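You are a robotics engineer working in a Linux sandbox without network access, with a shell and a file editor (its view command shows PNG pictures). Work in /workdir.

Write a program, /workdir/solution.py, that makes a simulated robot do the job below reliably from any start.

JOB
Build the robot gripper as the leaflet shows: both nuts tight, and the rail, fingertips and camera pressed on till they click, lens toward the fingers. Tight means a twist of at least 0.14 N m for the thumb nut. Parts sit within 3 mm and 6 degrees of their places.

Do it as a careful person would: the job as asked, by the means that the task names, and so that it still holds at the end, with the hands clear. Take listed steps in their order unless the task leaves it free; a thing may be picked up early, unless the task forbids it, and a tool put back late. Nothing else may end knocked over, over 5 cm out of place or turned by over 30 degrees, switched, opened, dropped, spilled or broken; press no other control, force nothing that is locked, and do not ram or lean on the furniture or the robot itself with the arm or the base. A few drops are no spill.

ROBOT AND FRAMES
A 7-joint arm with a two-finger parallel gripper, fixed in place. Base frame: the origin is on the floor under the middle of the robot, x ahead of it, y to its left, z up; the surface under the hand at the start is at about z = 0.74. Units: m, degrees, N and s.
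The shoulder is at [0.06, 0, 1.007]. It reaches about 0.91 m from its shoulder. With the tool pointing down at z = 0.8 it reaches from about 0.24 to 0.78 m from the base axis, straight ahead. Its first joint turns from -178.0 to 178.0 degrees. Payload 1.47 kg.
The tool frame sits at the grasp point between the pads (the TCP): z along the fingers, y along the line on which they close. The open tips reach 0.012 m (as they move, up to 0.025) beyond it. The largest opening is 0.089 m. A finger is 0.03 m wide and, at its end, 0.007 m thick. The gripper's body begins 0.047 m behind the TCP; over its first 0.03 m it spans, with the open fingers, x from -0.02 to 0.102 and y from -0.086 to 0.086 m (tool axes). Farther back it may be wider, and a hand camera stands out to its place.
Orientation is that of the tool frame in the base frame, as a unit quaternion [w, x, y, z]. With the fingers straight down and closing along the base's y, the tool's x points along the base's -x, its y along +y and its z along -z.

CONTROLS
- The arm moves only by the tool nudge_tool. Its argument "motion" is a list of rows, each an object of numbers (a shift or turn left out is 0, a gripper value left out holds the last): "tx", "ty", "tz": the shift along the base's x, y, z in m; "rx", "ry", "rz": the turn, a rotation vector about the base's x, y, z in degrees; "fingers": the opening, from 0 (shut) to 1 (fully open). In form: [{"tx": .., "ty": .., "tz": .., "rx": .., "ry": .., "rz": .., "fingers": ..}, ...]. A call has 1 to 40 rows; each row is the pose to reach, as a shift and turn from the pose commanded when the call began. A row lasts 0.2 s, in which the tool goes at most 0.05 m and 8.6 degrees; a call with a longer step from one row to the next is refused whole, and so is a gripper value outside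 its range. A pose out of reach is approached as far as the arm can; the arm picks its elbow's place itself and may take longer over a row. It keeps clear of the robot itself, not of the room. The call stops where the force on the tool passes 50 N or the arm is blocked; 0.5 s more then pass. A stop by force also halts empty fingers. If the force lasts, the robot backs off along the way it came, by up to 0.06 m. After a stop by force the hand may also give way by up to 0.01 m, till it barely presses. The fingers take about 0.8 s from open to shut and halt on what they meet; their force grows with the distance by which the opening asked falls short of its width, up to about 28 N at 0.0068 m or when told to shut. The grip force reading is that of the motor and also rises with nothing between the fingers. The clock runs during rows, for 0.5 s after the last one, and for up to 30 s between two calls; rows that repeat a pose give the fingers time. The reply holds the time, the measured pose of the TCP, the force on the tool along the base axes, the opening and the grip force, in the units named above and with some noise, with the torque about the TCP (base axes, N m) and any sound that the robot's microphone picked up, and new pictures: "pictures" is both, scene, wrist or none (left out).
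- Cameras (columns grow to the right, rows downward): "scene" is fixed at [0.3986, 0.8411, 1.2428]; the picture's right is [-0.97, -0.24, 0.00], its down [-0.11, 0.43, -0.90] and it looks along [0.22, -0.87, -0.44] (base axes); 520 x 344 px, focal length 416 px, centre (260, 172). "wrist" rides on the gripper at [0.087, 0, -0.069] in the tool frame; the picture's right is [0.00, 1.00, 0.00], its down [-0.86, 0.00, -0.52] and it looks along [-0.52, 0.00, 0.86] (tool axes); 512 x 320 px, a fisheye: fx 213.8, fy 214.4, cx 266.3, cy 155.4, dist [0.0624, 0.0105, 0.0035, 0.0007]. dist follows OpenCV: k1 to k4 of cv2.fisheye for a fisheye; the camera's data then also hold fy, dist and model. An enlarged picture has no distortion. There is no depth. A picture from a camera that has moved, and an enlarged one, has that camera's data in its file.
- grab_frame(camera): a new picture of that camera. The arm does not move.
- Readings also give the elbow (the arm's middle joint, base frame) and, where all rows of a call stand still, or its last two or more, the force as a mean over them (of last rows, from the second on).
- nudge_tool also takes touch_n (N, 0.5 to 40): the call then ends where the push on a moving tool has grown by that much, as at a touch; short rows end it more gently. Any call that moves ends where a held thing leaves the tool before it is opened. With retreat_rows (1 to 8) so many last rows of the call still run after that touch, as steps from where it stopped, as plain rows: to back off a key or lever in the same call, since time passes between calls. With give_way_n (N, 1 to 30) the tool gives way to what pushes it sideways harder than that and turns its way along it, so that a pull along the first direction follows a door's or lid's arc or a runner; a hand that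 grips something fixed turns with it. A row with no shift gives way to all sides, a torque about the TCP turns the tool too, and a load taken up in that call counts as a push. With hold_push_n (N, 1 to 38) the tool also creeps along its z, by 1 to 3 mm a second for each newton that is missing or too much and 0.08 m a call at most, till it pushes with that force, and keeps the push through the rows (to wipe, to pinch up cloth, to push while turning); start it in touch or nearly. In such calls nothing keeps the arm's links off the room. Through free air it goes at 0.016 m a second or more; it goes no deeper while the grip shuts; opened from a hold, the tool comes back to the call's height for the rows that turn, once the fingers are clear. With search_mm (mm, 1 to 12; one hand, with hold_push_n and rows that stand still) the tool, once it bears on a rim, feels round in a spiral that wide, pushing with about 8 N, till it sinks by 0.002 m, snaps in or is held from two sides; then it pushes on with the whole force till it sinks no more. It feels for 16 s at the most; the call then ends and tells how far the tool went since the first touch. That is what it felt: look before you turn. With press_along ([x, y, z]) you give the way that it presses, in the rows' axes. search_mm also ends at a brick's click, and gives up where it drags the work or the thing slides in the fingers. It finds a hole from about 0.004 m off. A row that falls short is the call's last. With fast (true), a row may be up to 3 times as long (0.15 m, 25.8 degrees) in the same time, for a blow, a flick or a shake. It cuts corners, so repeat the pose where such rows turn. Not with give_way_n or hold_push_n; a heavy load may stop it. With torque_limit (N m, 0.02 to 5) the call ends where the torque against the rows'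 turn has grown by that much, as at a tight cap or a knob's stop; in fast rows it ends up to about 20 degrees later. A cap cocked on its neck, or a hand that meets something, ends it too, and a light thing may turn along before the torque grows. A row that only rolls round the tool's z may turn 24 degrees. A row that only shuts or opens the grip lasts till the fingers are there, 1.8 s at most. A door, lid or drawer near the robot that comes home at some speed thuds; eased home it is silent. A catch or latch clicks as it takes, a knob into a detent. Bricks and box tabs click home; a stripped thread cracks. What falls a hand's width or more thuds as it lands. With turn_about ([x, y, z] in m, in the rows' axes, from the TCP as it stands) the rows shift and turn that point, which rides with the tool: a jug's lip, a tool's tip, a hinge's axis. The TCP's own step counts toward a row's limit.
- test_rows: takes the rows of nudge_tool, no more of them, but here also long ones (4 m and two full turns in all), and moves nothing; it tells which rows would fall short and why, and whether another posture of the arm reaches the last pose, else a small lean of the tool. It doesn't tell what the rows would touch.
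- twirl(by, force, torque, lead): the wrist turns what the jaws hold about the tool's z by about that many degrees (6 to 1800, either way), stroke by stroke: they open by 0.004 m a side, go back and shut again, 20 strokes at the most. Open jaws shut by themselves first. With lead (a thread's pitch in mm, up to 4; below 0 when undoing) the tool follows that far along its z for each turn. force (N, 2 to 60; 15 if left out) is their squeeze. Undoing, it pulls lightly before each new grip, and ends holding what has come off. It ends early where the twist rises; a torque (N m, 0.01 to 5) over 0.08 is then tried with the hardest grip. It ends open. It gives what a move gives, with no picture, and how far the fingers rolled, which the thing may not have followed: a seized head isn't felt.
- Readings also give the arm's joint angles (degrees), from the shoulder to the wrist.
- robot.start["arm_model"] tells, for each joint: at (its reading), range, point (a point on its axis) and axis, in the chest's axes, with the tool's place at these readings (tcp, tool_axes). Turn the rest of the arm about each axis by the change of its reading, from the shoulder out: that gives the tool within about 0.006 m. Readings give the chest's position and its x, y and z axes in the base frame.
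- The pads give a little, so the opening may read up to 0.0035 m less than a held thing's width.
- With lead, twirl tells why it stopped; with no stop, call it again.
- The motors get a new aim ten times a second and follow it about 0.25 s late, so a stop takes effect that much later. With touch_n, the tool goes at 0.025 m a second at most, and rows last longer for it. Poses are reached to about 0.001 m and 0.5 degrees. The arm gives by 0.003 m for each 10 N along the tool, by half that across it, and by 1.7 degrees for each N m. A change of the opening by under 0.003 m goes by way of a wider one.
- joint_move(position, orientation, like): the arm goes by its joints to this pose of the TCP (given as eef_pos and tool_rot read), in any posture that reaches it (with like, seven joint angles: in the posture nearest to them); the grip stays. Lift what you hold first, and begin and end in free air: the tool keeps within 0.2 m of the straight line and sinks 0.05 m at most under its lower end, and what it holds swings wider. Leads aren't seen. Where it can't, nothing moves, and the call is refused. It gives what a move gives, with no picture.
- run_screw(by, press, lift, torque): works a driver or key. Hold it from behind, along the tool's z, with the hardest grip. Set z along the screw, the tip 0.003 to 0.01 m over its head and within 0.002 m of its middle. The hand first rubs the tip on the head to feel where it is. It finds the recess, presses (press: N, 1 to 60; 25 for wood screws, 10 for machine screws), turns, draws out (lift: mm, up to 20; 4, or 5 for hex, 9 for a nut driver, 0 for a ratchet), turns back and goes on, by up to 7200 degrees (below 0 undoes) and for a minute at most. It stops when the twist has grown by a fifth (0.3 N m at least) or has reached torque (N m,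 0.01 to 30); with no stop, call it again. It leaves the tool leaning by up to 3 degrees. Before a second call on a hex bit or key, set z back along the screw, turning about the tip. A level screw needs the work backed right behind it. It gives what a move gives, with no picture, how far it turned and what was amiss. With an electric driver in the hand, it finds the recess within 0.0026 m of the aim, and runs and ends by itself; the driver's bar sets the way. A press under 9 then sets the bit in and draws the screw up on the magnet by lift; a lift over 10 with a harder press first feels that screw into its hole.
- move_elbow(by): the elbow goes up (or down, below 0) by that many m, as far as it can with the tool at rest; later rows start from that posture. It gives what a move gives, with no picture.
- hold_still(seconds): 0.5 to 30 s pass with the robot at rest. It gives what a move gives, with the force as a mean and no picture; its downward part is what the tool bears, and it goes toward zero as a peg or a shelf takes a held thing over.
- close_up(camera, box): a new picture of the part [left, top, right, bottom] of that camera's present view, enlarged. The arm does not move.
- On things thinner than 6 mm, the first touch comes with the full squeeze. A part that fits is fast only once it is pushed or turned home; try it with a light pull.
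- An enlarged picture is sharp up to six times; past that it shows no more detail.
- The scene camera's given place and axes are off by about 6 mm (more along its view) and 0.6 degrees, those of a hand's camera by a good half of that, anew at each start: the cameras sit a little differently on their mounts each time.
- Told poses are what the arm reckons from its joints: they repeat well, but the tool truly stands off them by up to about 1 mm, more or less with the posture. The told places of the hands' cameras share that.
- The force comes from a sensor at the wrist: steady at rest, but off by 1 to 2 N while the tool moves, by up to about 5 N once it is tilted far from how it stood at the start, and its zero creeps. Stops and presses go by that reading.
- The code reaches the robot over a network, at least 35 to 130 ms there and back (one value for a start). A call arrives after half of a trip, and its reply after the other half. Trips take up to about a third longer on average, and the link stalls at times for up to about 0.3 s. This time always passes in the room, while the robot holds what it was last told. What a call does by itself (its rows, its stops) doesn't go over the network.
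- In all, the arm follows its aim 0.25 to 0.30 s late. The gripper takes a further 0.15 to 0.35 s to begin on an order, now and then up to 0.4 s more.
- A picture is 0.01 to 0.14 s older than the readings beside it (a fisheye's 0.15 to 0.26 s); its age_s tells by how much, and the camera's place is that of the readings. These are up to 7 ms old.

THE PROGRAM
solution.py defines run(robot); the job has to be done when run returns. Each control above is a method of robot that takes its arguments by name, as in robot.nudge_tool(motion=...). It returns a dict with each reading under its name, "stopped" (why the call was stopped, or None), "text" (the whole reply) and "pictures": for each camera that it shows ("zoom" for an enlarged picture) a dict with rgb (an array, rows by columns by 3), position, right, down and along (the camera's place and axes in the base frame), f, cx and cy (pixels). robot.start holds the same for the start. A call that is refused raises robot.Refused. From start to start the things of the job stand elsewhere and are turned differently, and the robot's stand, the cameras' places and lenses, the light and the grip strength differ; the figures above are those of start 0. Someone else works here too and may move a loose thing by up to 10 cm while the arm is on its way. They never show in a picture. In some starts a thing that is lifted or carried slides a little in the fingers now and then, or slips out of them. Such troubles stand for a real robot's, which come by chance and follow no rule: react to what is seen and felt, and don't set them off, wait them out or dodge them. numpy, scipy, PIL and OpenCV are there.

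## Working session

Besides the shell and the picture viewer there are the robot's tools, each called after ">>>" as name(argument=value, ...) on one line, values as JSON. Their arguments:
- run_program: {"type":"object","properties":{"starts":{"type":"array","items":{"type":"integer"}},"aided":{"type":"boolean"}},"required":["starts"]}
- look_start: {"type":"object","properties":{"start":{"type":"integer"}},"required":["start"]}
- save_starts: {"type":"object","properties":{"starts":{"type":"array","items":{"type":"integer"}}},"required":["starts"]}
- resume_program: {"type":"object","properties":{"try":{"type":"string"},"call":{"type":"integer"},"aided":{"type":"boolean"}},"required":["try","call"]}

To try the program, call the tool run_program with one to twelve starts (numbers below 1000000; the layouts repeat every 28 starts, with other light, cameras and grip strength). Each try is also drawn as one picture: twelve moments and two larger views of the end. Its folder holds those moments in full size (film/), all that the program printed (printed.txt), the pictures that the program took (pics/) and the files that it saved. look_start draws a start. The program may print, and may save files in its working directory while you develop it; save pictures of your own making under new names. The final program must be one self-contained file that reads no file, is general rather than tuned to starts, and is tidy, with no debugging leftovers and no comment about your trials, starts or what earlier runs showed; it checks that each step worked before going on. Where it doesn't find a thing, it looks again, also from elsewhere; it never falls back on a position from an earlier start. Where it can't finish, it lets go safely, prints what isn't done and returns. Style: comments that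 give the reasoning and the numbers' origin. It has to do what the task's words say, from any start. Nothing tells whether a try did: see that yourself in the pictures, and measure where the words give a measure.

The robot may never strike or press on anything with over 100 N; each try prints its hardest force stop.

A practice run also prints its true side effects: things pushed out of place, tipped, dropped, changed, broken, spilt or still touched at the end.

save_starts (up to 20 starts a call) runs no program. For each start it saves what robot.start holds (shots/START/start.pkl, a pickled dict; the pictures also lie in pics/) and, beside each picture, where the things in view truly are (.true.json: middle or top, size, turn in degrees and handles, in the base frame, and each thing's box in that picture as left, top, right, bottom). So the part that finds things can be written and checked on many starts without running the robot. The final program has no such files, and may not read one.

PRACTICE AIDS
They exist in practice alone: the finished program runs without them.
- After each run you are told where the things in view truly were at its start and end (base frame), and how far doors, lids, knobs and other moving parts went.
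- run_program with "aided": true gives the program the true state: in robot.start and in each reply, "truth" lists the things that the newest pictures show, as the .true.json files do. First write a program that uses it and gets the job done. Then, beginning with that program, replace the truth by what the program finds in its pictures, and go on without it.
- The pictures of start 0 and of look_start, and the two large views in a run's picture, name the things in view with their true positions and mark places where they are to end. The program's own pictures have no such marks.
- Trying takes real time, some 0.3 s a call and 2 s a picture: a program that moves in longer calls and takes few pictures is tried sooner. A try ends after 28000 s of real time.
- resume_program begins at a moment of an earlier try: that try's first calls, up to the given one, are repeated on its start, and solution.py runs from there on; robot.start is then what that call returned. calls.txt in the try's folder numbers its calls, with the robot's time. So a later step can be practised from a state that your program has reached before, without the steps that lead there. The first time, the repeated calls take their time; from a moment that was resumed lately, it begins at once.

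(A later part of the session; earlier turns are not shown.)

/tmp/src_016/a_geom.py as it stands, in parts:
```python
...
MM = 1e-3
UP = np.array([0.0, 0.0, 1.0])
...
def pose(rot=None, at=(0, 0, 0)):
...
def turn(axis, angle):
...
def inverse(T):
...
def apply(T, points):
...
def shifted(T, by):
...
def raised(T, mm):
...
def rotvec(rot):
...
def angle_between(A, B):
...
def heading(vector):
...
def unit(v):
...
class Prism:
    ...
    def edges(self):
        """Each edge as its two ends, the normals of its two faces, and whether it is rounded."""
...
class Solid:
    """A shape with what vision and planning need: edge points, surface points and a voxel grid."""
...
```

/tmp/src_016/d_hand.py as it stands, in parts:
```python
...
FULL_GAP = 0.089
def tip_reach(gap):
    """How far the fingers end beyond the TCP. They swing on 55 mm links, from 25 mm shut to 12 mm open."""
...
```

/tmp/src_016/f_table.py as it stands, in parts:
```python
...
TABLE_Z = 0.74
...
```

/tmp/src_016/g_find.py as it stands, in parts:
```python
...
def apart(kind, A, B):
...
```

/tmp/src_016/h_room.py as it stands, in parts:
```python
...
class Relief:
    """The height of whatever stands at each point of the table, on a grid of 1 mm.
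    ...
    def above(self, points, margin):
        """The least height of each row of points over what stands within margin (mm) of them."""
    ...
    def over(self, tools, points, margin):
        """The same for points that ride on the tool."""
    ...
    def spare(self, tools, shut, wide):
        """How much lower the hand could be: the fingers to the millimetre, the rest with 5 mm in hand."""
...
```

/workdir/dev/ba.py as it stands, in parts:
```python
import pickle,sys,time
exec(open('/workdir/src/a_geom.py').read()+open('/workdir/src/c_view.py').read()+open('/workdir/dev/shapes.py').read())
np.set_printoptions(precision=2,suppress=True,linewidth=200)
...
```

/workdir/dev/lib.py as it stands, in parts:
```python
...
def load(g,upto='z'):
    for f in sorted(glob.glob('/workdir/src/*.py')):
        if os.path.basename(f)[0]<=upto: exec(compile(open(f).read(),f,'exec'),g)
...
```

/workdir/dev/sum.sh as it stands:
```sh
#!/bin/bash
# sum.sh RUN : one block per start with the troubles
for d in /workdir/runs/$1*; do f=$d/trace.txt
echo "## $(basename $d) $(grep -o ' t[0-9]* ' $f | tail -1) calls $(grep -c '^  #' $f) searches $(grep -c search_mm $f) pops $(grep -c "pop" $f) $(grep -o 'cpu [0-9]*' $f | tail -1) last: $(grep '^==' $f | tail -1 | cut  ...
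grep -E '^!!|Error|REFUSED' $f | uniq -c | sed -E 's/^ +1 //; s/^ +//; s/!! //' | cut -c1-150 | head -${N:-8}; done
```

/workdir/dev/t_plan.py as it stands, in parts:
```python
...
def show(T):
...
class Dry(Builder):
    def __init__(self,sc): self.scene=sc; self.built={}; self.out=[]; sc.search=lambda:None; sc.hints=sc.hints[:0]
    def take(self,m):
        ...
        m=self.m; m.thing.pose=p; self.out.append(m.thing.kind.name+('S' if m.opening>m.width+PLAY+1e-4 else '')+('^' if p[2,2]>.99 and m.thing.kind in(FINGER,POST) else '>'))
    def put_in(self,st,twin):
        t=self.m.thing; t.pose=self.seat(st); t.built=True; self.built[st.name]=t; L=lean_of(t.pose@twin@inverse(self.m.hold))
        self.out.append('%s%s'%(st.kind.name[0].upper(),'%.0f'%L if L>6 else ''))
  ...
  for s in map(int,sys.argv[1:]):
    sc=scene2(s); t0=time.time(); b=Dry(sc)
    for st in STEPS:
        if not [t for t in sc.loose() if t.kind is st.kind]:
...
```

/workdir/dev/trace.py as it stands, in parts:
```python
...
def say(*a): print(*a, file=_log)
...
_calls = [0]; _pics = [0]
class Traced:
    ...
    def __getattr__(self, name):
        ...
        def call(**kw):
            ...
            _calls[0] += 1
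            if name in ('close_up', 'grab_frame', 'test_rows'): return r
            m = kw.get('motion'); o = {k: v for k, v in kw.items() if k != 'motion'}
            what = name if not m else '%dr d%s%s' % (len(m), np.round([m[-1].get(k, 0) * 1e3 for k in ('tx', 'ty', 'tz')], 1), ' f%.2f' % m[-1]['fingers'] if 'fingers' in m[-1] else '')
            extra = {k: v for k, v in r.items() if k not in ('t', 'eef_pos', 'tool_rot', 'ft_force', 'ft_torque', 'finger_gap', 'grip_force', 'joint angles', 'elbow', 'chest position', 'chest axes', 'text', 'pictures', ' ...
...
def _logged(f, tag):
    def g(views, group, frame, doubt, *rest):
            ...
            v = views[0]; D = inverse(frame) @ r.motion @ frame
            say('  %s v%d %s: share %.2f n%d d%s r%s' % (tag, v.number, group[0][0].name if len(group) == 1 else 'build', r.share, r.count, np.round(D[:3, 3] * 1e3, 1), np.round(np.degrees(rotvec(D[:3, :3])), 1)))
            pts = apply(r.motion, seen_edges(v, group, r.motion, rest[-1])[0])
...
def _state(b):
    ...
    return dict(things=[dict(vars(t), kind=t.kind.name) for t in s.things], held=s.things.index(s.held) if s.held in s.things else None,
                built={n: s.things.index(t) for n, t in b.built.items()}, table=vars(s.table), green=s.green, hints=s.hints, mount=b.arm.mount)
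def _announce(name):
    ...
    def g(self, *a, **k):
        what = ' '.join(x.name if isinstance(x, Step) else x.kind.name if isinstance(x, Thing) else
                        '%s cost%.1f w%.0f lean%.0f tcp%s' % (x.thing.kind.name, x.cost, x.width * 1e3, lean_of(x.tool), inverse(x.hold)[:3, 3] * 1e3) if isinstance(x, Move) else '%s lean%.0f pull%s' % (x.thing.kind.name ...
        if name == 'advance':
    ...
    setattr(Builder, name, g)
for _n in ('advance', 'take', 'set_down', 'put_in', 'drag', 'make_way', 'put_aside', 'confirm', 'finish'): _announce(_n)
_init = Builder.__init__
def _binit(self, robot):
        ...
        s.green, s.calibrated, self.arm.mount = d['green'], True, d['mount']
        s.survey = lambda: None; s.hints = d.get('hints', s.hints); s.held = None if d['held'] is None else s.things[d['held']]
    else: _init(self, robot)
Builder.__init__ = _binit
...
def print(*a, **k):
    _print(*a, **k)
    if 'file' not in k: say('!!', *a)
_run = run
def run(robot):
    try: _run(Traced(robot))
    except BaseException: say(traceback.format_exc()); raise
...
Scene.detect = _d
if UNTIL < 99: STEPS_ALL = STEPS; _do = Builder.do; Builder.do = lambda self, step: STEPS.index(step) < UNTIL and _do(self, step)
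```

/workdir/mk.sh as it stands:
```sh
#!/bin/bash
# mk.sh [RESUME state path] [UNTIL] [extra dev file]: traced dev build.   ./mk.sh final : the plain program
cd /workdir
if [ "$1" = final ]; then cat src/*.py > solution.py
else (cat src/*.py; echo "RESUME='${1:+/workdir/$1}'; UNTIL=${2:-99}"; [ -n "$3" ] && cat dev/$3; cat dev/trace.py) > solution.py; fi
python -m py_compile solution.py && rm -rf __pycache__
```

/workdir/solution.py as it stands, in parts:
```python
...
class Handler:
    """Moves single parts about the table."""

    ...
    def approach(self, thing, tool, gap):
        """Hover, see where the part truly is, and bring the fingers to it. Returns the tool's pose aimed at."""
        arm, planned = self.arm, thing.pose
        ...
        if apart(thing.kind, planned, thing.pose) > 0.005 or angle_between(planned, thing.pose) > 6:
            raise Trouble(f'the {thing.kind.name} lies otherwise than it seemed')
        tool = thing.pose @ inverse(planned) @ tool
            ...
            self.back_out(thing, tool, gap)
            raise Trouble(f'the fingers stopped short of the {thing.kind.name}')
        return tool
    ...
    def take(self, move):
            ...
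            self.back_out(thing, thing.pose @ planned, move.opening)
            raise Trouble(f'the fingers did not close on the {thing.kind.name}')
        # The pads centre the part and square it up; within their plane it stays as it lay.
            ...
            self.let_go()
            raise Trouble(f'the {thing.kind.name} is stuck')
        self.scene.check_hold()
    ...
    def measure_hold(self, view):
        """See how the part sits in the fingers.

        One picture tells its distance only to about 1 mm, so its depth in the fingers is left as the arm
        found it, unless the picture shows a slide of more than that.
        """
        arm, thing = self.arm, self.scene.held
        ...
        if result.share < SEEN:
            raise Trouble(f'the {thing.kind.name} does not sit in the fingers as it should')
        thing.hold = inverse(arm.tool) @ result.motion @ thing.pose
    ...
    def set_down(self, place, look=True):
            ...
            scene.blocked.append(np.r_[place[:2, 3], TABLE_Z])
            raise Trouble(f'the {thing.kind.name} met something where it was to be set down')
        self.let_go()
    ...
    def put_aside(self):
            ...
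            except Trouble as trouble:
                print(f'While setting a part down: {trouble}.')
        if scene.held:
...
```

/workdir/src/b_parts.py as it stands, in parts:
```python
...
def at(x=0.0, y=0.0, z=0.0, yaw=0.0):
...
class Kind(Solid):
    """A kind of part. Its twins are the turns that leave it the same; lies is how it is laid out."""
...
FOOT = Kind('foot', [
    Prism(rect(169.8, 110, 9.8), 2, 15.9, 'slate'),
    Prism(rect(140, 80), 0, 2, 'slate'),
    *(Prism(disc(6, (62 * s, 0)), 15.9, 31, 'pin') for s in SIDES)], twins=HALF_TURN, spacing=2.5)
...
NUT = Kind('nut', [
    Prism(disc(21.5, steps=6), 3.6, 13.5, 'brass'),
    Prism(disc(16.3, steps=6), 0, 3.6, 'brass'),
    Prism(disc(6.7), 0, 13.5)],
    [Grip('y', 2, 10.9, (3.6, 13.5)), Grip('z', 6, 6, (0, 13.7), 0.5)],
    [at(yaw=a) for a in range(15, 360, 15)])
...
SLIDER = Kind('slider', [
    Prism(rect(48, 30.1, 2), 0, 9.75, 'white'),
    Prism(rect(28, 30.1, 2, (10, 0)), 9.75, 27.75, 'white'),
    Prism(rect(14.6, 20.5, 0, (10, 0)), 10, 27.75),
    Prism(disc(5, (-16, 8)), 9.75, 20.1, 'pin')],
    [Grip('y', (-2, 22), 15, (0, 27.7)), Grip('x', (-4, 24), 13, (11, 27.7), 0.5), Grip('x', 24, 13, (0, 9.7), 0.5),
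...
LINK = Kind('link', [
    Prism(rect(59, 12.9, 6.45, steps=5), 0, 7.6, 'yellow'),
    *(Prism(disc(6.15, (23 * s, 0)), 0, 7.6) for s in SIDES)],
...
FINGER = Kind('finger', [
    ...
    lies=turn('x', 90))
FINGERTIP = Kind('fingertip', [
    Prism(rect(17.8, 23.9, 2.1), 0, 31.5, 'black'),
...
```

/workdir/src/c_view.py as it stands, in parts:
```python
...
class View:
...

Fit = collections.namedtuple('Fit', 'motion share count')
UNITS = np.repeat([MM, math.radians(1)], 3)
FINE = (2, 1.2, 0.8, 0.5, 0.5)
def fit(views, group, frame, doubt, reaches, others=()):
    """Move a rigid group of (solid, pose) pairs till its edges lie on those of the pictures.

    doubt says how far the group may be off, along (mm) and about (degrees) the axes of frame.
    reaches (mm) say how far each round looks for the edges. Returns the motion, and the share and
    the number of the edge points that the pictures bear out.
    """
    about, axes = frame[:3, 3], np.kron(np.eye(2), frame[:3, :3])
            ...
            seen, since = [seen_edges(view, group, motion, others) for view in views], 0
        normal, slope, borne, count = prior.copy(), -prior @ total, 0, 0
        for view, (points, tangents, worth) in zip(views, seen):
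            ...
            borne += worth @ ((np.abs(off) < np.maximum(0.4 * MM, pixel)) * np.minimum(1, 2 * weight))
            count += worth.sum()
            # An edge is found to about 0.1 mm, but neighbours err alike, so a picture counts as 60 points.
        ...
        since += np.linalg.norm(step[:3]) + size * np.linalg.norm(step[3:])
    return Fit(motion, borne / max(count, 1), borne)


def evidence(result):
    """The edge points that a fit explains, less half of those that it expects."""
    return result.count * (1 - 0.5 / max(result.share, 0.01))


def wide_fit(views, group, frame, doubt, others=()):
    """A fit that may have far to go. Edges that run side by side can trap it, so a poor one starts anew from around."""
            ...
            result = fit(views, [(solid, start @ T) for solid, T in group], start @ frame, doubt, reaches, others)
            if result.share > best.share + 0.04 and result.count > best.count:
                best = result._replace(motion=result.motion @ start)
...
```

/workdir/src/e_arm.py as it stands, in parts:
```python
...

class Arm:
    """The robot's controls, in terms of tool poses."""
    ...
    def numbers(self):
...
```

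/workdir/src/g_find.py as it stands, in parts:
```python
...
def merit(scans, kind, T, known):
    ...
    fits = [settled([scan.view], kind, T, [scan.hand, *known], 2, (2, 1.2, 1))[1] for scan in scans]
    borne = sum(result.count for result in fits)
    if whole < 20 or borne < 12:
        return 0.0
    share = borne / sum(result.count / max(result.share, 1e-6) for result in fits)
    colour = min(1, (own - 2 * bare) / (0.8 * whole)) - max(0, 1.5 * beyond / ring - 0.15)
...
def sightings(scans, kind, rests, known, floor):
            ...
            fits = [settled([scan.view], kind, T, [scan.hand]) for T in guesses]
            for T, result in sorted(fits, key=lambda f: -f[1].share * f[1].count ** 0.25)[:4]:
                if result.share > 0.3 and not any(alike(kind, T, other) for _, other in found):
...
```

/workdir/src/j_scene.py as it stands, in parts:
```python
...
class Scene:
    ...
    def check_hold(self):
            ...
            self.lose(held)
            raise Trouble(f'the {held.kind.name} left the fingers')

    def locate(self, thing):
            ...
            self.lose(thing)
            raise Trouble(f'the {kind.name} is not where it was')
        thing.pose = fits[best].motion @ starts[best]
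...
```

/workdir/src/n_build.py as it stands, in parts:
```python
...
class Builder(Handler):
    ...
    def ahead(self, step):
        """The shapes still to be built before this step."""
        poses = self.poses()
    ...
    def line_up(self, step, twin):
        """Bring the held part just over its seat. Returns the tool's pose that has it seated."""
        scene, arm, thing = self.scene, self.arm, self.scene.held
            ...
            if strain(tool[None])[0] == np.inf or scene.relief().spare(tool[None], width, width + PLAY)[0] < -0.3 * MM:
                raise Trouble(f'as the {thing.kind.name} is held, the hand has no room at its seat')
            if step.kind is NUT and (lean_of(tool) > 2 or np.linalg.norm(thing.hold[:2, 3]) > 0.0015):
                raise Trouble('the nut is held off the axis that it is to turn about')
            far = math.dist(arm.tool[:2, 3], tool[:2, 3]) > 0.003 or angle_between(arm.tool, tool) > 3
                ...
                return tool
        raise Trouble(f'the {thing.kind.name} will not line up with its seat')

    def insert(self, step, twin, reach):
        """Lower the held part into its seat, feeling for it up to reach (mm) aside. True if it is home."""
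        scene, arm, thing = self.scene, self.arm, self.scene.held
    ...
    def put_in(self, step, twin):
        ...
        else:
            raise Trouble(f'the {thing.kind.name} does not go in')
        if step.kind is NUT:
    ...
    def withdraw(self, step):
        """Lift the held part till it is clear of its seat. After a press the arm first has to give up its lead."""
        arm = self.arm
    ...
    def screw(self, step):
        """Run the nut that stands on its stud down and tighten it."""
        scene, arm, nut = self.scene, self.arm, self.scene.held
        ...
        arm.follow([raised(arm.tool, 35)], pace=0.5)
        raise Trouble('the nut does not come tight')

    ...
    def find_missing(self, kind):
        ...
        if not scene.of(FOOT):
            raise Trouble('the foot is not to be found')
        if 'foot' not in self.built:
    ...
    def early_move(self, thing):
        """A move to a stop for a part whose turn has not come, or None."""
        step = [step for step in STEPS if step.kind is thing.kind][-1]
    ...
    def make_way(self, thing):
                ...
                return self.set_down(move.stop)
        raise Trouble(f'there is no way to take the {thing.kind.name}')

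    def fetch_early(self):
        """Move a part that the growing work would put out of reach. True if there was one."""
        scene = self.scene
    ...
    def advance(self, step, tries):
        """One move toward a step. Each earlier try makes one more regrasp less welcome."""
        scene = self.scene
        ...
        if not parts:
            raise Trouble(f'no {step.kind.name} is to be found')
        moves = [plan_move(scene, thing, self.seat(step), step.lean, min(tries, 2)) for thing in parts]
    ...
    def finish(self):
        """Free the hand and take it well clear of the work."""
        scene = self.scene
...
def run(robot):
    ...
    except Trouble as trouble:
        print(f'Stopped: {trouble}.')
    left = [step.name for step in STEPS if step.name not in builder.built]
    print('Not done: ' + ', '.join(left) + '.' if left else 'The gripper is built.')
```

```bash
cd /workdir && python - <<'E'
def sub(f,a,b,n=1):
    s=open('src/'+f).read(); assert s.count(a)>=1,(f,a); assert n!=1 or s.count(a)==1,(f,a,s.count(a)); open('src/'+f,'w').write(s.replace(a,b))
sub('c_view.py','''def evidence(result):
    """The edge points that a fit explains, less half of those that it expects."""
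    return result.count * (1 - 0.5 / max(result.share, 0.01))


''','')
sub('c_view.py',"""Fit = collections.namedtuple('Fit', 'motion share count')
""",'''class Fit(collections.namedtuple('Fit', 'motion borne expected')):
    """A motion, and how many edge points the pictures bear out after it, of how many that they should show."""

    @property
    def share(self):
        return self.borne / max(self.expected, 1)

    @property
    def evidence(self):
        return self.borne - 0.5 * self.expected


''')
sub('c_view.py',"""    reaches (mm) say how far each round looks for the edges. Returns the motion, and the share and
    the number of the edge points that the pictures bear out.
""","""    reaches (mm) say how far each round looks for the edges. The others may hide some of them.
""")
sub('c_view.py',"normal, slope, borne, count = ","normal, slope, borne, expected = ")
sub('c_view.py',"count += worth.sum()","expected += worth.sum()")
sub('c_view.py',"Fit(motion, borne / max(count, 1), borne)","Fit(motion, borne, expected)")
sub('c_view.py',"result.count > best.count","result.borne > best.borne")
sub('g_find.py',"sum(result.count for result in fits)","sum(result.borne for result in fits)")
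sub('g_find.py',"sum(result.count / max(result.share, 1e-6) for result in fits)","sum(result.expected for result in fits)")
sub('g_find.py',"f[1].count ** 0.25","f[1].borne ** 0.25")
sub('j_scene.py',"evidence(result)","result.evidence")
sub('b_parts.py',"FINGERTIP = Kind(","FINGER_PEG = Solid(FINGER.prisms[1:2], spacing=1)\nFINGERTIP = Kind(")
E
cat > src/m_work.py <<'E'


# ---------------------------------------------------------------------------
# Taking parts and setting them down
# ---------------------------------------------------------------------------

class Handler:
    """Moves single parts about the table."""

    def __init__(self, robot):
        self.arm = Arm(robot)
        self.scene = Scene(self.arm, robot.start['pictures'])

    def approach(self, thing, tool, gap):
        """Hover, see where the part truly is, and bring the fingers to it. Returns the tool's pose aimed at."""
        arm, planned = self.arm, thing.pose
        self.scene.travel(tool @ at(z=-HOVER), gap)
        self.scene.locate(thing)
        if apart(thing.kind, planned, thing.pose) > 0.005 or angle_between(planned, thing.pose) > 6:
            raise Surprise(f'the {thing.kind.name} lies otherwise than it seemed')
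        tool = thing.pose @ inverse(planned) @ tool
        arm.creep([tool @ at(z=-40), tool], 4, 4)
        if math.dist(arm.tool[:3, 3], tool[:3, 3]) > 0.002:
            self.back_out(gap)
            raise Trouble(f'the fingers stopped short of the {thing.kind.name}')
        return tool

    def back_out(self, gap):
        self.arm.grip(gap)
        self.arm.follow([self.arm.tool @ at(z=-35)], pace=0.5)

    def take(self, move):
        arm, thing = self.arm, move.thing
        tool = self.approach(thing, move.tool, move.opening)
        arm.grip(0)
        # The pads give, so the gap may read up to 3.5 mm less than the width.
        if not -0.004 < arm.gap - move.width < 0.002:
            self.back_out(move.opening)
            raise Trouble(f'the fingers did not close on the {thing.kind.name}')
        # The pads centre the part and square it up; within their plane it stays as it lay.
        off = inverse(arm.tool) @ tool
        thing.hold = pose(turn('y', math.degrees(rotvec(off[:3, :3])[1])), off[:3, 3] * (1, 0, 1)) @ move.hold
        thing.width, self.scene.held = arm.gap, thing
        # What stands in a slot or socket comes out straight up, and slowly.
        sunk = -self.scene.relief().above(thing.corners, 1)
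        if sunk > 0.003 and arm.creep([shifted(arm.tool, (min(sunk, 0.03) + 0.003) * UP)], 15):
            self.scene.check_hold()
            self.let_go()
            raise Trouble(f'the {thing.kind.name} is stuck')
        self.scene.check_hold()

    def held_corners(self):
        held = self.scene.held
        return apply(self.arm.tool @ held.hold, held.kind.corners)

    def measure_hold(self, view):
        """See how the part sits in the fingers.

        One picture tells its distance only to about 1 mm, so its depth in the fingers is left as the arm
        found it, unless enough edges show a slide of more than that.
        """
        arm, thing = self.arm, self.scene.held
        others = self.scene.around(thing)
        frame, group = arm.tool @ at(z=tip_reach(arm.gap) / MM - 8), [(thing.kind, thing.pose)]
        firm = fit([view], group, frame, (1, 0.2, 0.1, 0.2, 0.6, 0.3), (3, *FINE), others)
        slid = wide_fit([view], group, frame, (3, 0.2, 3, 0.4, 6, 0.6), others)
        differ = np.linalg.norm(apply(firm.motion, thing.corners) - apply(slid.motion, thing.corners), axis=1).mean()
        margin = -0.01 if differ > 1.8 * MM and slid.borne > 45 else 0.1
        result = slid if slid.share > firm.share + margin else firm
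        if result.share < SEEN:
            raise Trouble(f'the {thing.kind.name} does not sit in the fingers as it should')
        thing.hold = inverse(arm.tool) @ result.motion @ thing.pose

    def let_go(self):
        thing = self.scene.held
        thing.pose, self.scene.held = self.arm.tool @ thing.hold, None
        self.back_out(thing.width + PLAY)

    def set_down(self, place, look=True):
        scene, arm, thing = self.scene, self.arm, self.scene.held
        tool, width = place @ inverse(thing.hold), round(thing.width, 3)
        scene.travel(raised(tool, 14 - min(0, scene.relief().spare(tool[None], width, width)[0]) / MM))
        if look:
            self.measure_hold(arm.look(self.held_corners(), 130))
            tool = place @ inverse(thing.hold)
        if not arm.creep([pose(tool[:3, :3], (*tool[:2, 3], arm.aim[2])), raised(tool, 3)], 3, 2):
            arm.creep([raised(tool, -8)], 2, 0.6)
        scene.check_hold()
        if look and arm.tool[2, 3] - tool[2, 3] > 0.006:
            scene.blocked.append(np.r_[place[:2, 3], TABLE_Z])
            raise Trouble(f'the {thing.kind.name} met something where it was to be set down')
        self.let_go()
        thing.pose, thing.doubt = place, LEVEL
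        if not look:
            scene.lose(thing)

    def put_aside(self):
        """Free the hand after some trouble. If the part's hold is in doubt, it is set down by touch and sought anew."""
        scene = self.scene
        try:
            self.set_down(plan_rest(scene, scene.held))
        except Trouble as trouble:
            print(f'While setting a part down: {trouble}.')
            if scene.held:
                self.set_down(plan_rest(scene, scene.held), look=False)

    def drag(self, drag):
        arm, thing = self.arm, drag.thing
        tool = self.approach(thing, drag.tool, 0)
        arm.creep([shifted(tool, drag.pull)], 10, 4)
        thing.pose = shifted(thing.pose, arm.tool[:3, 3] - tool[:3, 3])
        self.scene.lose(thing)
        clear = shifted(arm.tool, -0.003 * unit(drag.pull))
        arm.follow([clear, clear @ at(z=-40), raised(clear @ at(z=-40), 50)], pace=0.4)
E
cat > src/n_work.py <<'E'


# ---------------------------------------------------------------------------
# The work: where its parts are, and whether they are all still home
# ---------------------------------------------------------------------------

# The stacks that bear on a catch, from the top down: one at each end of the rail, and the camera.
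STACKS = [[f'{which} {name}' for name in ('fingertip', 'finger', 'slider')] for which in ('first', 'second')] + [['camera']]


class Inspector(Handler):
    """Keeps track of what is built."""

    def __init__(self, robot):
        super().__init__(robot)
        # The parts in their seats by their steps' names, and the catches that would not be heard to take again.
        self.built, self.given_up = {}, 0

    def poses(self):
        """Where each step's part is or will be."""
        poses = {name: thing.pose for name, thing in self.built.items()}
        for step in STEPS:
            poses.setdefault(step.name, seat_of(step, poses))
        return poses

    def seat(self, step):
        return seat_of(step, self.poses())

    def sits(self, thing, step):
        """Whether a part is in a step's seat, or a nut on its stud. A link needs its slider within 1.2 mm."""
        seat = self.seat(step)
        off = thing.middle - apply(seat, thing.kind.centre)
        return (math.hypot(*off[:2]) < (0.0012 if thing.kind is SLIDER else 0.002)
                and abs(off[2]) < (0.011 if thing.kind is NUT else 0.002)
                and min(angle_between(thing.pose @ twin, seat) for twin in thing.kind.twins) < 9)

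    def add(self, thing, step):
        thing.pose, thing.built = self.seat(step), True
        self.built[step.name] = thing

    def remove(self, name):
        thing = self.built.pop(name)
        thing.built, thing.doubt = False, TILTED
        return thing

    def measure_part(self, view, name):
        """Find a seated part within its slack, from where it was last seen or else from the middle of its seat."""
        thing = self.built[name]
        x, y, tilt, spin = SLACK[thing.kind]
        best = None
        for start in [thing.pose] + [self.seat(step) for step in STEPS if step.name == name]:
            if best is None or best.share < 0.8:
                result = fit([view], [(thing.kind, start)], start, (x, y, 0.02, tilt, tilt, spin), (2.5, *FINE),
                             self.scene.around(thing))
                if best is None or result.evidence > best.evidence + 2:
                    best, found = result, result.motion @ start
        if best.share > SEEN and best.borne > 15:
            thing.pose = found
        return best

    def measure_work(self, view, about, doubt=2):
        """Find the work as a whole, within doubt (mm), flat on the table. True if the picture bears it out."""
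        built = list(self.built.values())
        before = [(thing.kind, thing.pose) for thing in built]
        frame = pose(self.built['foot'].pose[:3, :3], about)
        result = wide_fit([view], before, frame, (doubt, doubt, 0.01, 0.01, 0.01, 0.35 * doubt), self.scene.around(*built))
        for thing in built:
            thing.pose = result.motion @ thing.pose
        # Parts that sit loosely may each have shifted by a millimetre, which spoils the fit of the whole.
        fits = [result] if result.share > 0.75 else [self.measure_part(view, name) for name in self.built]
        if sum(result.borne for result in fits) > SEEN * sum(result.expected for result in fits):
            return True
        for thing, (_, T) in zip(built, before):
            thing.pose = T
        return False

    def miss_work(self):
        """The work does not show where it should. A bare foot may have been moved by someone, and is sought anew."""
        if len(self.built) == 1:
            self.scene.lose(self.remove('foot'))
        raise Trouble('the work is not where it was')

    def view_seat(self, step):
        """Take a picture of a seat and of what the hand holds, and measure the work and the seat's hosts in it."""
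        seat = self.seat(step)
        corners = [apply(seat, step.kind.corners), *([self.held_corners()] if self.scene.held else [])]
        view = self.arm.look(np.vstack(corners), 160)
        if self.scene.held:
            self.measure_hold(view)
        if not self.measure_work(view, seat[:3, 3]):
            self.miss_work()
        for name in hosts_of(step.name):
            self.measure_part(view, name)
        return view

    def go_round(self, corners, first):
        """Pictures of some part of the work: from where the hand is if that is to be first, then from its four sides."""
        scene = self.scene
        if first:
            yield self.arm.look(corners, 160)
        top = np.r_[(corners.min(0) + corners.max(0))[:2] / 2, corners[:, 2].max()]
        for yaw in heading(self.built['foot'].pose[:3, 0]) + np.array([90, 0, 180, -90]):
            # The camera stands out along the tool's x, so the fingers keep 30 mm to the other side.
            for height in (60, 100, 140):
                tool = scene.poised(top + turn('z', yaw) @ (-30, 0, height) * MM, FULL_GAP, yaw + np.array([-20, 0, 20]))
                if tool is not None:
                    scene.travel(tool, FULL_GAP)
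                    yield self.arm.look(corners, 160)
                    break

    def inspect(self, names, from_here=False):
        """Look at built parts till each has been seen in its seat, or bearing one that is. The others count as lost."""
        from_here = not self.mend() and from_here
        unseen, found = set(names), False
        corners = np.vstack([self.built[name].corners for name in names])
        for view in self.go_round(corners, from_here):
            if self.measure_work(view, corners.mean(0), 2 if from_here else 5):
                found = True
                for name in [name for name in self.built if name in unseen]:
                    result = self.measure_part(view, name)
                    if result.share > SEEN and result.borne > 15:
                        unseen -= bearers_of(name)
                if not unseen:
                    return
        if not found:
            self.miss_work()
        for name in unseen - {'foot'}:
            self.scene.lose(self.remove(name))
        raise Trouble('not to be seen in place: ' + ', '.join(sorted(unseen)))

    def open_catches(self):
        sounds = self.arm.sounds
        return sum(thing.kind in CLICKING for thing in self.built.values()) - sounds.count('snap') + sounds.count('pop')

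    def mend(self):
        """Press home whatever has come off its catch. True if there was any.

        A rail that was levered off takes again as soon as it lies level, so light presses come first.
        """
        if self.open_catches() <= self.given_up:
            return False
        scene, arm, poses = self.scene, self.arm, self.poses()
        yaws = heading(poses['foot'][:3, 0]) + np.array([0, 180])
        for push, stack in itertools.product((5, 8, 12), STACKS[:2 + ('camera' in self.built)]):
            name = next((name for name in stack if name in self.built), stack[-1])
            corners = apply(poses[name], STEP_NAMED[name].kind.corners)
            top = corners[corners[:, 2] > corners[:, 2].max() - 0.003].mean(0)
            tool = scene.poised(top + 0.015 * UP, 0, yaws)
            if tool is not None and self.open_catches() > self.given_up:
                scene.travel(tool, 0)
                arm.creep([raised(tool, -45)], push, 0.7)
                arm.follow([raised(tool, 10)], pace=0.3)
        self.given_up = max(0, self.open_catches())
        return True
E
git mv 2>/dev/null; rm src/n_build.py
cat > src/o_build.py <<'E'


# ---------------------------------------------------------------------------
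# Building
# ---------------------------------------------------------------------------

# The nuts must take 0.14 N m; the rest is for what the wrist's sensor and side loads add.
TWIST = 0.2
# A nut sinks 8 mm in 6.5 turns.
PITCH = 1.25
# Places to try round the one that a picture gives: in mm along the line of sight, where it errs most, and across it.
PECKS = [(0, 0), (0, 0), (0.7, 0), (-0.7, 0), (0, 0.5), (0, -0.5), (1.4, 0), (-1.4, 0), (0, 0)]
# The moves, regrasps included, after which a step is given up.
PATIENCE = 16


class Builder(Inspector):
    """Puts the parts in, step by step."""

    def line_up(self, step, twin):
        """Bring the held part just over its seat. Returns the tool's pose that has it seated."""
        scene, arm, thing = self.scene, self.arm, self.scene.held
        for _ in range(3):
            self.view_seat(step)
            tool = self.seat(step) @ twin @ inverse(thing.hold)
            width = round(thing.width, 3)
            if strain(tool[None])[0] == np.inf or scene.relief().spare(tool[None], width, width + PLAY)[0] < -0.3 * MM:
                raise Trouble(f'as the {thing.kind.name} is held, the hand has no room at its seat')
            if step.kind is NUT and (lean_of(tool) > 2 or np.linalg.norm(thing.hold[:2, 3]) > 0.0015):
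                raise Trouble('the nut is held off the axis that it is to turn about')
            far = math.dist(arm.tool[:2, 3], tool[:2, 3]) > 0.003 or angle_between(arm.tool, tool) > 3
            arm.follow([raised(tool, step.depth + 9)] + [raised(tool, step.depth + 5)] * (not far), pace=0.3)
            scene.check_hold()
            if not far:
                return tool
        raise Trouble(f'the {thing.kind.name} will not line up with its seat')

    def lower(self, tool, touch, pace):
        """Go down to the pose that has the held part seated, or to a touch. Returns the height that is left."""
        self.arm.creep([raised(tool, -4)], touch, pace)
        self.scene.check_hold()
        return self.arm.tool[2, 3] - tool[2, 3]

    def peck(self, step, tool):
        """Find a finger's way into its socket by light touches; a spiral's push would lever the rail off its catch.

        A leaning hand knows the peg's distance to a few millimetres only. But once the peg stands on the rim
        its height is known, and a picture then shows just where it is.
        """
        scene, arm, thing = self.scene, self.arm, self.scene.held
        for along, across in PECKS:
            height = self.lower(tool, 3, 0.9)
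            if height < 0.55 * step.depth * MM:
                if height > 0.003:
                    self.lower(tool, 5, 0.6)
                return True
            view, seat = self.view_seat(step), self.seat(step)
            others, held = scene.around(), thing.pose
            held = fit([view], [(FINGER_PEG, held)], held, (1.5, 1.5, 1.5, 0.01, 0.01, 0.01), FINE, others).motion @ held
            end = view.onto(view.project(held[:3, 3]), seat[2, 3] + step.depth * MM)
            aside = turn('z', heading(end - view.eye)) @ (along, across, 0) * MM
            tool = shifted(seat @ inverse(pose(held[:3, :3], end)) @ arm.tool, aside)
            arm.follow([raised(arm.tool, 3), raised(tool, step.depth + 3)], pace=0.1)
        return False

    def insert(self, step, twin, reach):
        """Lower the held part into its seat, feeling for it up to reach (mm) aside. True if it is home."""
        scene, arm = self.scene, self.arm
        tool, heard = self.line_up(step, twin), len(arm.sounds)
        if step.kind is FINGER:
            return self.peck(step, tool)
        height = self.lower(tool, 4, 1.25)
        if step.kind is NUT:
            return abs(height - 0.0085) < 0.003
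        # With the hand upright, the arm finds a seat's height to about 1 mm.
        if height > 0.0025 and 'snap' not in arm.sounds[heard:]:
            arm.feel(12 if step.kind in CLICKING else 9, reach)
            scene.check_hold()
        if step.kind in CLICKING:
            # A press far out on the rail levers it off its catch from about 20 N on, so it grows by steps.
            for push in (8, 12, 16, 20):
                if 'snap' not in arm.sounds[heard:] and arm.tool[2, 3] - tool[2, 3] < 0.006:
                    arm.creep([raised(arm.tool, -12)], push, 0.6)
            return 'snap' in arm.sounds[heard:]
        if abs(arm.tool[2, 3] - tool[2, 3]) > min(4.5, 0.4 * step.depth) * MM:
            return False
        if step.kind is SLIDER:
            # It drops into the channel anywhere along the rail, but its link needs it within 1 mm.
            along = self.seat(step)[:3, 0]
            off = (tool[:3, 3] - arm.tool[:3, 3]) @ along
            if abs(off) > 0.6 * MM:
                arm.creep([raised(shifted(arm.tool, off * along), 0.3)], 3, 0.6)
        return True

    def withdraw(self, step):
        """Lift the held part till it is clear of its seat. After a press the arm first has to give up its lead."""
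        arm = self.arm
        for _ in range(4):
            lift = self.seat(step)[2, 3] + (step.depth + 9) * MM - self.held_corners()[:, 2].min()
            if lift > 0.002:
                arm.creep([shifted(arm.tool, lift * UP)], 20)
                self.scene.check_hold()

    def put_in(self, step, twin):
        thing = self.scene.held
        self.scene.travel(raised(self.seat(step) @ twin @ inverse(thing.hold), step.depth + 9))
        for reach in (3, 4, 5):
            if self.insert(step, twin, reach):
                return
            self.withdraw(step)
        raise Trouble(f'the {thing.kind.name} does not go in')

    def screw(self, step):
        """Run the nut that stands on its stud down and tighten it."""
        scene, arm, nut = self.scene, self.arm, self.scene.held
        nut.pose, scene.held = arm.tool @ nut.hold, None
        for _ in range(7):
            bound = 'twist' in str(arm.call('twirl', by=1800, force=20, torque=TWIST, lead=PITCH)['stopped'])
            view, seat = self.view_seat(step), self.seat(step)
            start = shifted(seat, max(0, (arm.tool @ nut.hold)[2, 3] - seat[2, 3]) * UP)
            result = wide_fit([view], [(NUT, start)], start, (0.2, 0.2, 3, 0.1, 0.1, 0.01), scene.around(nut))
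            if result.share < SEEN:
                scene.lose(nut)
                break
            nut.pose = result.motion @ start
            height = nut.pose[2, 3] - seat[2, 3]
            if bound and height < 0.0015:
                return self.back_out(nut.width + PLAY)
            if bound:
                # A nut that binds before it is down sits cocked on the thread, and rights itself when turned back.
                arm.call('twirl', by=-360, force=20, lead=-PITCH)
            # The fingers follow the thread blindly, so they are put back in their place on the nut.
            arm.creep([pose(arm.tool[:3, :3], seat[:3, 3] + (height + abs(nut.hold[2, 3])) * UP)], 3, 1)
        self.back_out(nut.width + PLAY)
        raise Trouble('the nut does not come tight')

    def carry_out(self, step, move):
        """Make a planned move. After trouble that the grasp may be to blame for, the next grasp is another one."""
        thing = move.thing
        on_stud = step.kind is NUT and self.sits(thing, step)
        try:
            self.take(move)
            if move.stop is not None:
                return self.set_down(move.stop)
            if not on_stud:
                self.put_in(step, move.twin)
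        except Surprise:
            raise
        except Trouble:
            self.scene.failed[thing.kind].append(inverse(move.hold))
            raise
        if step.kind is NUT:
            self.screw(step)
        else:
            self.let_go()
        self.add(thing, step)
        if step.kind is not NUT:
            self.inspect([step.name], from_here=True)

    def early_move(self, thing):
        """A move to a stop for a part whose turn has not come, or None."""
        step = [step for step in STEPS if step.kind is thing.kind][-1]
        return plan_move(self.scene, thing, self.seat(step), step.lean, ahead=self.ahead(step))

    def ahead(self, step):
        """The shapes still to be built before this step."""
        poses = self.poses()
        earlier = itertools.takewhile(lambda other: other is not step, STEPS)
        return [(other.kind, poses[other.name]) for other in earlier if other.name not in self.built]

    def make_way(self, step, thing):
        """For a part that can't be taken: drag it nearer, or move what keeps the hand from it, or clear a lane."""
        scene = self.scene
        drag = plan_drag(scene, thing)
        if drag:
            return self.drag(drag)
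        lane = thing.middle + 0.06 * unit((SHOULDER - thing.middle) * (1, 1, 0))
        near = sorted((other for other in scene.loose() if other is not thing and math.dist(other.middle, lane) < 0.22),
                      key=lambda other: np.linalg.norm(other.corners - lane, axis=1).min())[:5]
        for other in [other for other in near if can_take(thing, scene.relief(thing, other))] + near:
            move = self.early_move(other)
            if move:
                return self.carry_out(step, move)
        raise Trouble(f'there is no way to take the {thing.kind.name}')

    def fetch_early(self):
        """Move a part that the growing work would put out of reach. True if there was one."""
        scene = self.scene
        for step in STEPS[5:]:
            for thing in scene.loose(step.kind):
                fixed = [shape for shape in scene.shapes(thing) if not shape[0].grips]
                if not can_take(thing, Relief(fixed + self.ahead(step), scene.table)):
                    move = self.early_move(thing)
                    if move:
                        self.carry_out(step, move)
                    else:
                        self.make_way(step, thing)
                    return True
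        return False

    def advance(self, step, tries):
        """One move toward a step. Each earlier try makes one more regrasp less welcome."""
        scene, parts = self.scene, self.scene.loose(step.kind)
        if not parts:
            raise Trouble(f'no {step.kind.name} is to be found')
        seated = [thing for thing in parts if self.sits(thing, step)]
        if seated and step.kind is not NUT:
            return self.add(seated[0], step)
        if step.kind is LINK and tries and not self.sits(self.built[step.host], STEP_NAMED[step.host]):
            self.remove(step.host)
            raise Trouble('the slider is out of its place')
        if step is STEPS[0] and tries < 6 and self.fetch_early():
            return
        moves = [plan_move(scene, thing, self.seat(step), step.lean, min(tries, 2)) for thing in seated or parts]
        if not any(moves):
            return self.make_way(step, parts[tries % len(parts)])
        self.carry_out(step, min(filter(None, moves), key=lambda move: move.cost))

    def find_missing(self, step):
        """Look for whatever was lost, and for the step's part if none is at hand."""
        scene = self.scene
        if scene.lost or not scene.of(FOOT) or (step and not scene.loose(step.kind) and not scene.held):
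            scene.search()
        if not scene.of(FOOT):
            raise Trouble('the foot is not to be found')
        if 'foot' not in self.built:
            foot = self.built['foot'] = scene.of(FOOT)[0]
            # The foot is the same both ways round. With the post on the far side, the arm needn't reach over it.
            foot.pose = foot.pose @ at(yaw=180 * (foot.pose[:3, 1] @ (foot.middle - SHOULDER) < 0))
            foot.built = True

    def steps_left(self):
        return [step for step in STEPS if step.name not in self.built]

    def build(self):
        """Work on the first step that isn't done. After any trouble, and at the end, the whole work is looked over."""
        tries, troubled = collections.Counter(), False
        while True:
            step = next(iter(self.steps_left()), None)
            name = step.name if step else 'last look'
            if tries[name] == PATIENCE:
                return False
            try:
                self.find_missing(step)
                if self.scene.held:
                    self.put_aside()
                    self.find_missing(step)
                if troubled or not step:
                    # The nuts were felt to be tight, and the rail hides them.
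                    self.inspect([name for name, thing in self.built.items() if thing.kind is not NUT])
                    troubled = False
                if not step:
                    return True
                self.advance(step, tries[name])
            except (Trouble, ValueError) as trouble:
                print(f'At the {name}: {trouble}.')
                troubled = True
            tries[name] += 1

    def finish(self):
        """Free the hand and take it well clear of the work."""
        if self.scene.held:
            self.put_aside()
        bearing = np.clip(self.arm.numbers()[0], -45, 45)
        self.scene.travel(from_polar((bearing, 0.3, 1.05, 0, 0, 0)), FULL_GAP)


def run(robot):
    builder, checked = Builder(robot), False
    try:
        builder.scene.survey()
        checked = builder.build()
        builder.finish()
    except Trouble as trouble:
        print(f'Stopped: {trouble}.')
    left = [step.name for step in builder.steps_left()]
    left += ['pressing home a catch that let go'] * (builder.open_catches() > 0) + ['the last look'] * (not checked)
    print('Not done: ' + ', '.join(left) + '.' if left else 'The gripper is built.')
E
python - <<'E'
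def sub(f,a,b,n=1):
    s=open('/workdir/src/'+f).read(); assert s.count(a)>=1,(f,a); assert n!=1 or s.count(a)==1,(f,a,s.count(a)); open('/workdir/src/'+f,'w').write(s.replace(a,b))
sub('e_arm.py','''class Arm:''','''class Surprise(Trouble):
    """A part has slipped, or is not where it was thought to be."""


class Arm:''')
sub('j_scene.py',"raise Trouble(f'the {held.kind.name} left the fingers')","raise Surprise(f'the {held.kind.name} left the fingers')")
sub('j_scene.py',"raise Trouble(f'the {kind.name} is not where it was')","raise Surprise(f'the {kind.name} is not where it was')")
E
ls src
```

```text
a_geom.py
b_parts.py
c_view.py
d_hand.py
e_arm.py
f_table.py
g_find.py
h_room.py
i_grasp.py
j_scene.py
k_plan.py
l_steps.py
m_work.py
n_work.py
o_build.py
```

```bash
cd /workdir && python - <<'E'
def sub(f,a,b,n=1):
    s=open('/workdir/'+f).read(); assert s.count(a)>=1,(f,a); assert n!=1 or s.count(a)==1,(f,a,s.count(a)); open('/workdir/'+f,'w').write(s.replace(a,b))
sub('src/o_build.py',"    except Trouble as trouble:\n        print(f'Stopped","    except (Trouble, ValueError) as trouble:\n        print(f'Stopped")
T='dev/trace.py'
sub(T,"r.share, r.count,","r.share, r.borne,")
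sub(T,"hints=s.hints, mount=b.arm.mount)","mount=b.arm.mount,\n                lost=[dict(vars(t), kind=t.kind.name) for t in s.lost], sounds=list(b.arm.sounds), failed={k.name: v for k, v in s.failed.items()})")
sub(T,"'put_aside', 'confirm', 'finish')","'put_aside', 'inspect', 'peck', 'finish')")
sub(T,"if isinstance(x, Drag) else '' for x in a)","if isinstance(x, Drag) else (x[0] if len(x) == 1 else 'all') if isinstance(x, list) else '' for x in a)")
sub(T,"s.hints = d.get('hints', s.hints); ","")
sub(T,"    else: _init(self, robot)","""        for t in d.get('lost', []):
            th = Thing(kinds[t['kind']], t['pose']); vars(th).update(t, kind=th.kind); s.lost.append(th)
        self.arm.sounds = d.get('sounds', ['snap'] * sum(t.kind in CLICKING for t in self.built.values()))
        s.failed.update({kinds[k]: v for k, v in d.get('failed', {}).items()})
    else: _init(self, robot)""")
sub(T,"    if 'file' not in k: say('!!', *a)","""    if 'file' not in k:
        say('!!', *a, '(call %d)' % _calls[0]); b = _builder[0]
        if sys.exc_info()[0] and not issubclass(sys.exc_info()[0], Trouble): say(traceback.format_exc())
        if b: pickle.dump(dict(_state(b), lens=b.arm.lens), open('state%d.pkl' % _calls[0], 'wb'))""")
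sub(T,"if UNTIL < 99: STEPS_ALL = STEPS; _do = Builder.do; Builder.do = lambda self, step: STEPS.index(step) < UNTIL and _do(self, step)","if UNTIL < 99: Builder.steps_left = lambda self: [step for step in STEPS[:UNTIL] if step.name not in self.built]")
sub(T,"            if name in ('close_up', 'grab_frame', 'test_rows'): return r","            if name in ('close_up', 'grab_frame', 'test_rows'):\n                if r.get('heard'): say('  #%d picture heard %s' % (_calls[0], r['heard']))\n                return r")
sub('dev/sum.sh',"| uniq -c |","| sed -E 's/ \\(call [0-9]+\\)//' | uniq -c |")
P='dev/t_plan.py'
sub(P,"sc.search=lambda:None; sc.hints=sc.hints[:0]","sc.search=lambda:None")
sub(P,"    def put_in(self,st,twin):\n        t=self.m.thing; t.pose=self.seat(st); t.built=True; self.built[st.name]=t;","    def screw(self,st): pass\n    def let_go(self): pass\n    def inspect(self,*a,**k): pass\n    def put_in(self,st,twin):\n        t=self.m.thing; t.pose=self.seat(st);")
sub(P,"b=Dry(sc)\n","b=Dry(sc); b.find_missing(None)\n")
E
./mk.sh && cd dev && (python t_plan.py $(seq 0 13) > /tmp/p1.txt 2>&1 & python t_plan.py $(seq 14 27) > /tmp/p2.txt 2>&1; wait; cat /tmp/p1.txt /tmp/p2.txt)
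```

```text
0 26s H N N S R crankS> C S S L L F50 F45 F F10 P C
1 23s H N nut> N S R10 C S S L L F50 finger> F50 F fingertip> F P C
2 21s H N N S R10 C S S L L10 finger^ F finger> F50 F F P C
3 24s H N N S R C S S L L finger> F35 finger> F50 F F P C
4 26s H N nut> N servo> S R C S S L L finger^ F finger> F50 F F post^ P C
5 23s H N N S R C S S L L F35 finger> finger^ F F F P C
6 24s H N nut> N servo> S DRAG-rail(99 r0.82 L30 roll   0) R10 C S S10 L L F35 finger> F50 F F post^ P C
7 22s H N N S R C S S10 L link> L finger^ F F50 F F P C
8 21s H N N S rail> R C S S L L finger^ F finger> F50 F F P C
9 19s H nut> N nut> N S R C S S L L F45 finger> F50 F F P10 C
10 21s H N N S R10 C S S L L finger^ F F50 F fingertip> F P C
11 24s H N nut> N S R C S S L post^ link> L F45 finger> F50 F F P C
12 19s H N N S R10 C S S L L finger> F35 finger> F50 F F P10 C
13 21s H N N S R C S S L L10 finger^ F finger> F50 F fingertip> F P C
14 25s H10 N nut> N S10 R C S S L L F50 finger> F35 F F P
15 24s H N N servo> S R C S S L L F45 finger> F50 F F post^ P
16 22s H N N S R C S S10 L L finger^ F finger> F50 F F P20
17 21s H N N S R10 C S S L L finger^ F finger> F50 F P C
18 23s H N N servo> S R C S S L L F40 F50 F F post^ P
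19 17s H N N S R C S S10 L L F35 finger> F50 F F10 P
20 24s H N nut> N S DRAG-rail(159 r0.82 L30 roll  -0) R C S S L link> L finger> F35 finger> F50 F F post^ P
21 21s H N N S R C S slider> S L L finger^ F F50 F F P15
22 21s H10 N N S R C S S L L finger^ F F50 F F P
23 25s H N nut> N servo> S R C S S L L finger^ F post^ fingerS> F50 F F P
24 23s H10 N N servo> S DRAG-rail(75 r0.85 L46 roll   0) rail> R C S S10 L L finger^ F F40 F F P
25 21s H N N servo> S R C S S L link> L F35 finger^ F F F P10
26 19s H N N S R C S slider> S L10 link> L finger^ F finger> F50 F F10 post^ P
27 21s H N N S R10 C S S L L F35 finger> F50 F F P
```

```bash
cd /workdir && grep -n -A14 'take post' runs/016_start11/trace.txt | sed -E 's/ +/ /g' | cut -c1-170 | head -18; for s in 2 8 26; do grep -A22 -m1 'take finger' runs/016_start$s/trace.txt | grep -vE '^  #' | sed -E 's/ +/ /g' | cut -c1-150 | head -8; done
```

```text
282: take post cost7.3 w16 lean10 tcp[-0. -2.7 50.79]
283- #168 t631 11r d[ 167.7 -294.5 -25.3] f0.28 -> went[ 167.7 -295.2 -25.6] z848.6 F[ 0.4 -0.1 -0.1] gap25.0
284- wide v53 post: share 0.81 n90 d[ 0.9 -0.1 0. ] r[ 0. -0. -1.6]
285- #170 t634 14r d[ 10.5 0.3 -54.1] touch_n=4 -> went[ 10.9 0.3 -54. ] z794.6 F[ 0.2 -0.4 0.4] gap25.0
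286- #171 t636 1r d[0. 0. 0.] f0.00 -> went[ 0. -0.1 0.2] z794.8 F[ 0.2 -0.3 0.3] gap16.0
287- #172 t638 6r d[ 0.2 -0.2 15. ] touch_n=15 -> went[-0.3 0. 14.9] z809.7 F[ 0.2 -0.2 -0.2] gap16.0
288- set_down 
289- #173 t641 11r d[-287.7 -61.5 -5. ] -> went[-288.1 -61.1 -5.5] z804.2 F[ 0. -0.4 -0.4] gap16.0
290- fit v54 post: share 0.93 n119 d[ 0.5 -0. 0. ] r[ 0. -0.8 -0. ]
291- wide v54 post: share 0.93 n119 d[ 0.5 -0. -0. ] r[ 0. -0.8 -0.1]
292- #175 t643 9r d[ -0.4 0.3 -11. ] touch_n=3 -> went[ 0.1 -0.3 -10.2] z794.0 F[-0.2 -0.1 -0.4] gap16.0
293- #176 t645 19r d[ 0. 0.1 -11.1] touch_n=2 -> went[-0.1 0.3 -3.1] z790.9 F[ 0. -0.8 -0.2] gap16.0 STOP row 7: touch
294- #177 t647 1r d[0. 0. 0.] f0.28 -> went[0. 0. 0.] z790.9 F[ 0.1 -0.3 0.1] gap25.3
295- #178 t648 3r d[-5.1 4.6 34.3] -> went[-5.3 4.4 34. ] z824.9 F[-0.5 0.2 -0.2] gap25.3
296-== second link try 1 (call 178) cpu 50
 take finger cost16.4 w8 lean55 tcp[-13. 19.8 92.32]
 wide v48 finger: share 0.77 n165 d[0.1 1.7 0. ] r[0. 0. 0.3]
 set_down 
 j [-34.3, 26.8, 24.0, 132.7, 55.6, 54.7, -149.5] [-0.04, 0.02, 0.07]
 fit v49 finger: share 0.92 n118 d[ 1. -0.1 -0.1] r[-0.4 -1.1 -0.2]
 wide v49 finger: share 0.96 n125 d[ 2. -0.2 -1. ] r[-0.4 -1.9 -0.4]
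== first finger try 1 (call 159) cpu 30
 take finger cost-0.5 w8 lean0 tcp[-13. -0. 93.97]
 take finger cost11.8 w8 lean55 tcp[-13. 19.8 92.32]
 wide v47 finger: share 0.79 n167 d[ 0.5 0.3 -0. ] r[ 0. -0. -0.1]
 put_in first finger 
 fit v48 finger: share 0.91 n118 d[ 0.2 -0.1 -0.1] r[-0.4 -0.5 -0.7]
 wide v48 finger: share 0.90 n117 d[ 1.7 -0.1 -1.6] r[-0.5 -1.7 -0.8]
 wide v48 build: share 0.94 n365 d[-0.1 -0.9 -0. ] r[ 0. -0. -0.3]
 fit v48 slider: share 0.96 n160 d[-0. 0.1 -0. ] r[ 0. -0. -0.3]
 confirm finger first finger
 take finger cost16.1 w8 lean55 tcp[-13. 19.8 92.32]
 wide v65 finger: share 0.75 n160 d[-1.3 1.3 0. ] r[ 0. 0. -0.1]
 set_down 
 j [-9.0, 28.2, -20.4, 128.6, -104.1, 35.9, 154.0] [-0.23, 0.01, -0.09]
 fit v66 finger: share 0.90 n116 d[-0.9 -0.2 -0.1] r[-0.1 0.1 -0.1]
 wide v66 finger: share 0.92 n119 d[ 1. -0.1 -2.2] r[-0. -1.5 -0.4]
== first finger try 1 (call 217) cpu 60
 take finger cost-0.7 w20 lean0 tcp[-5. 0. 69.19]
```

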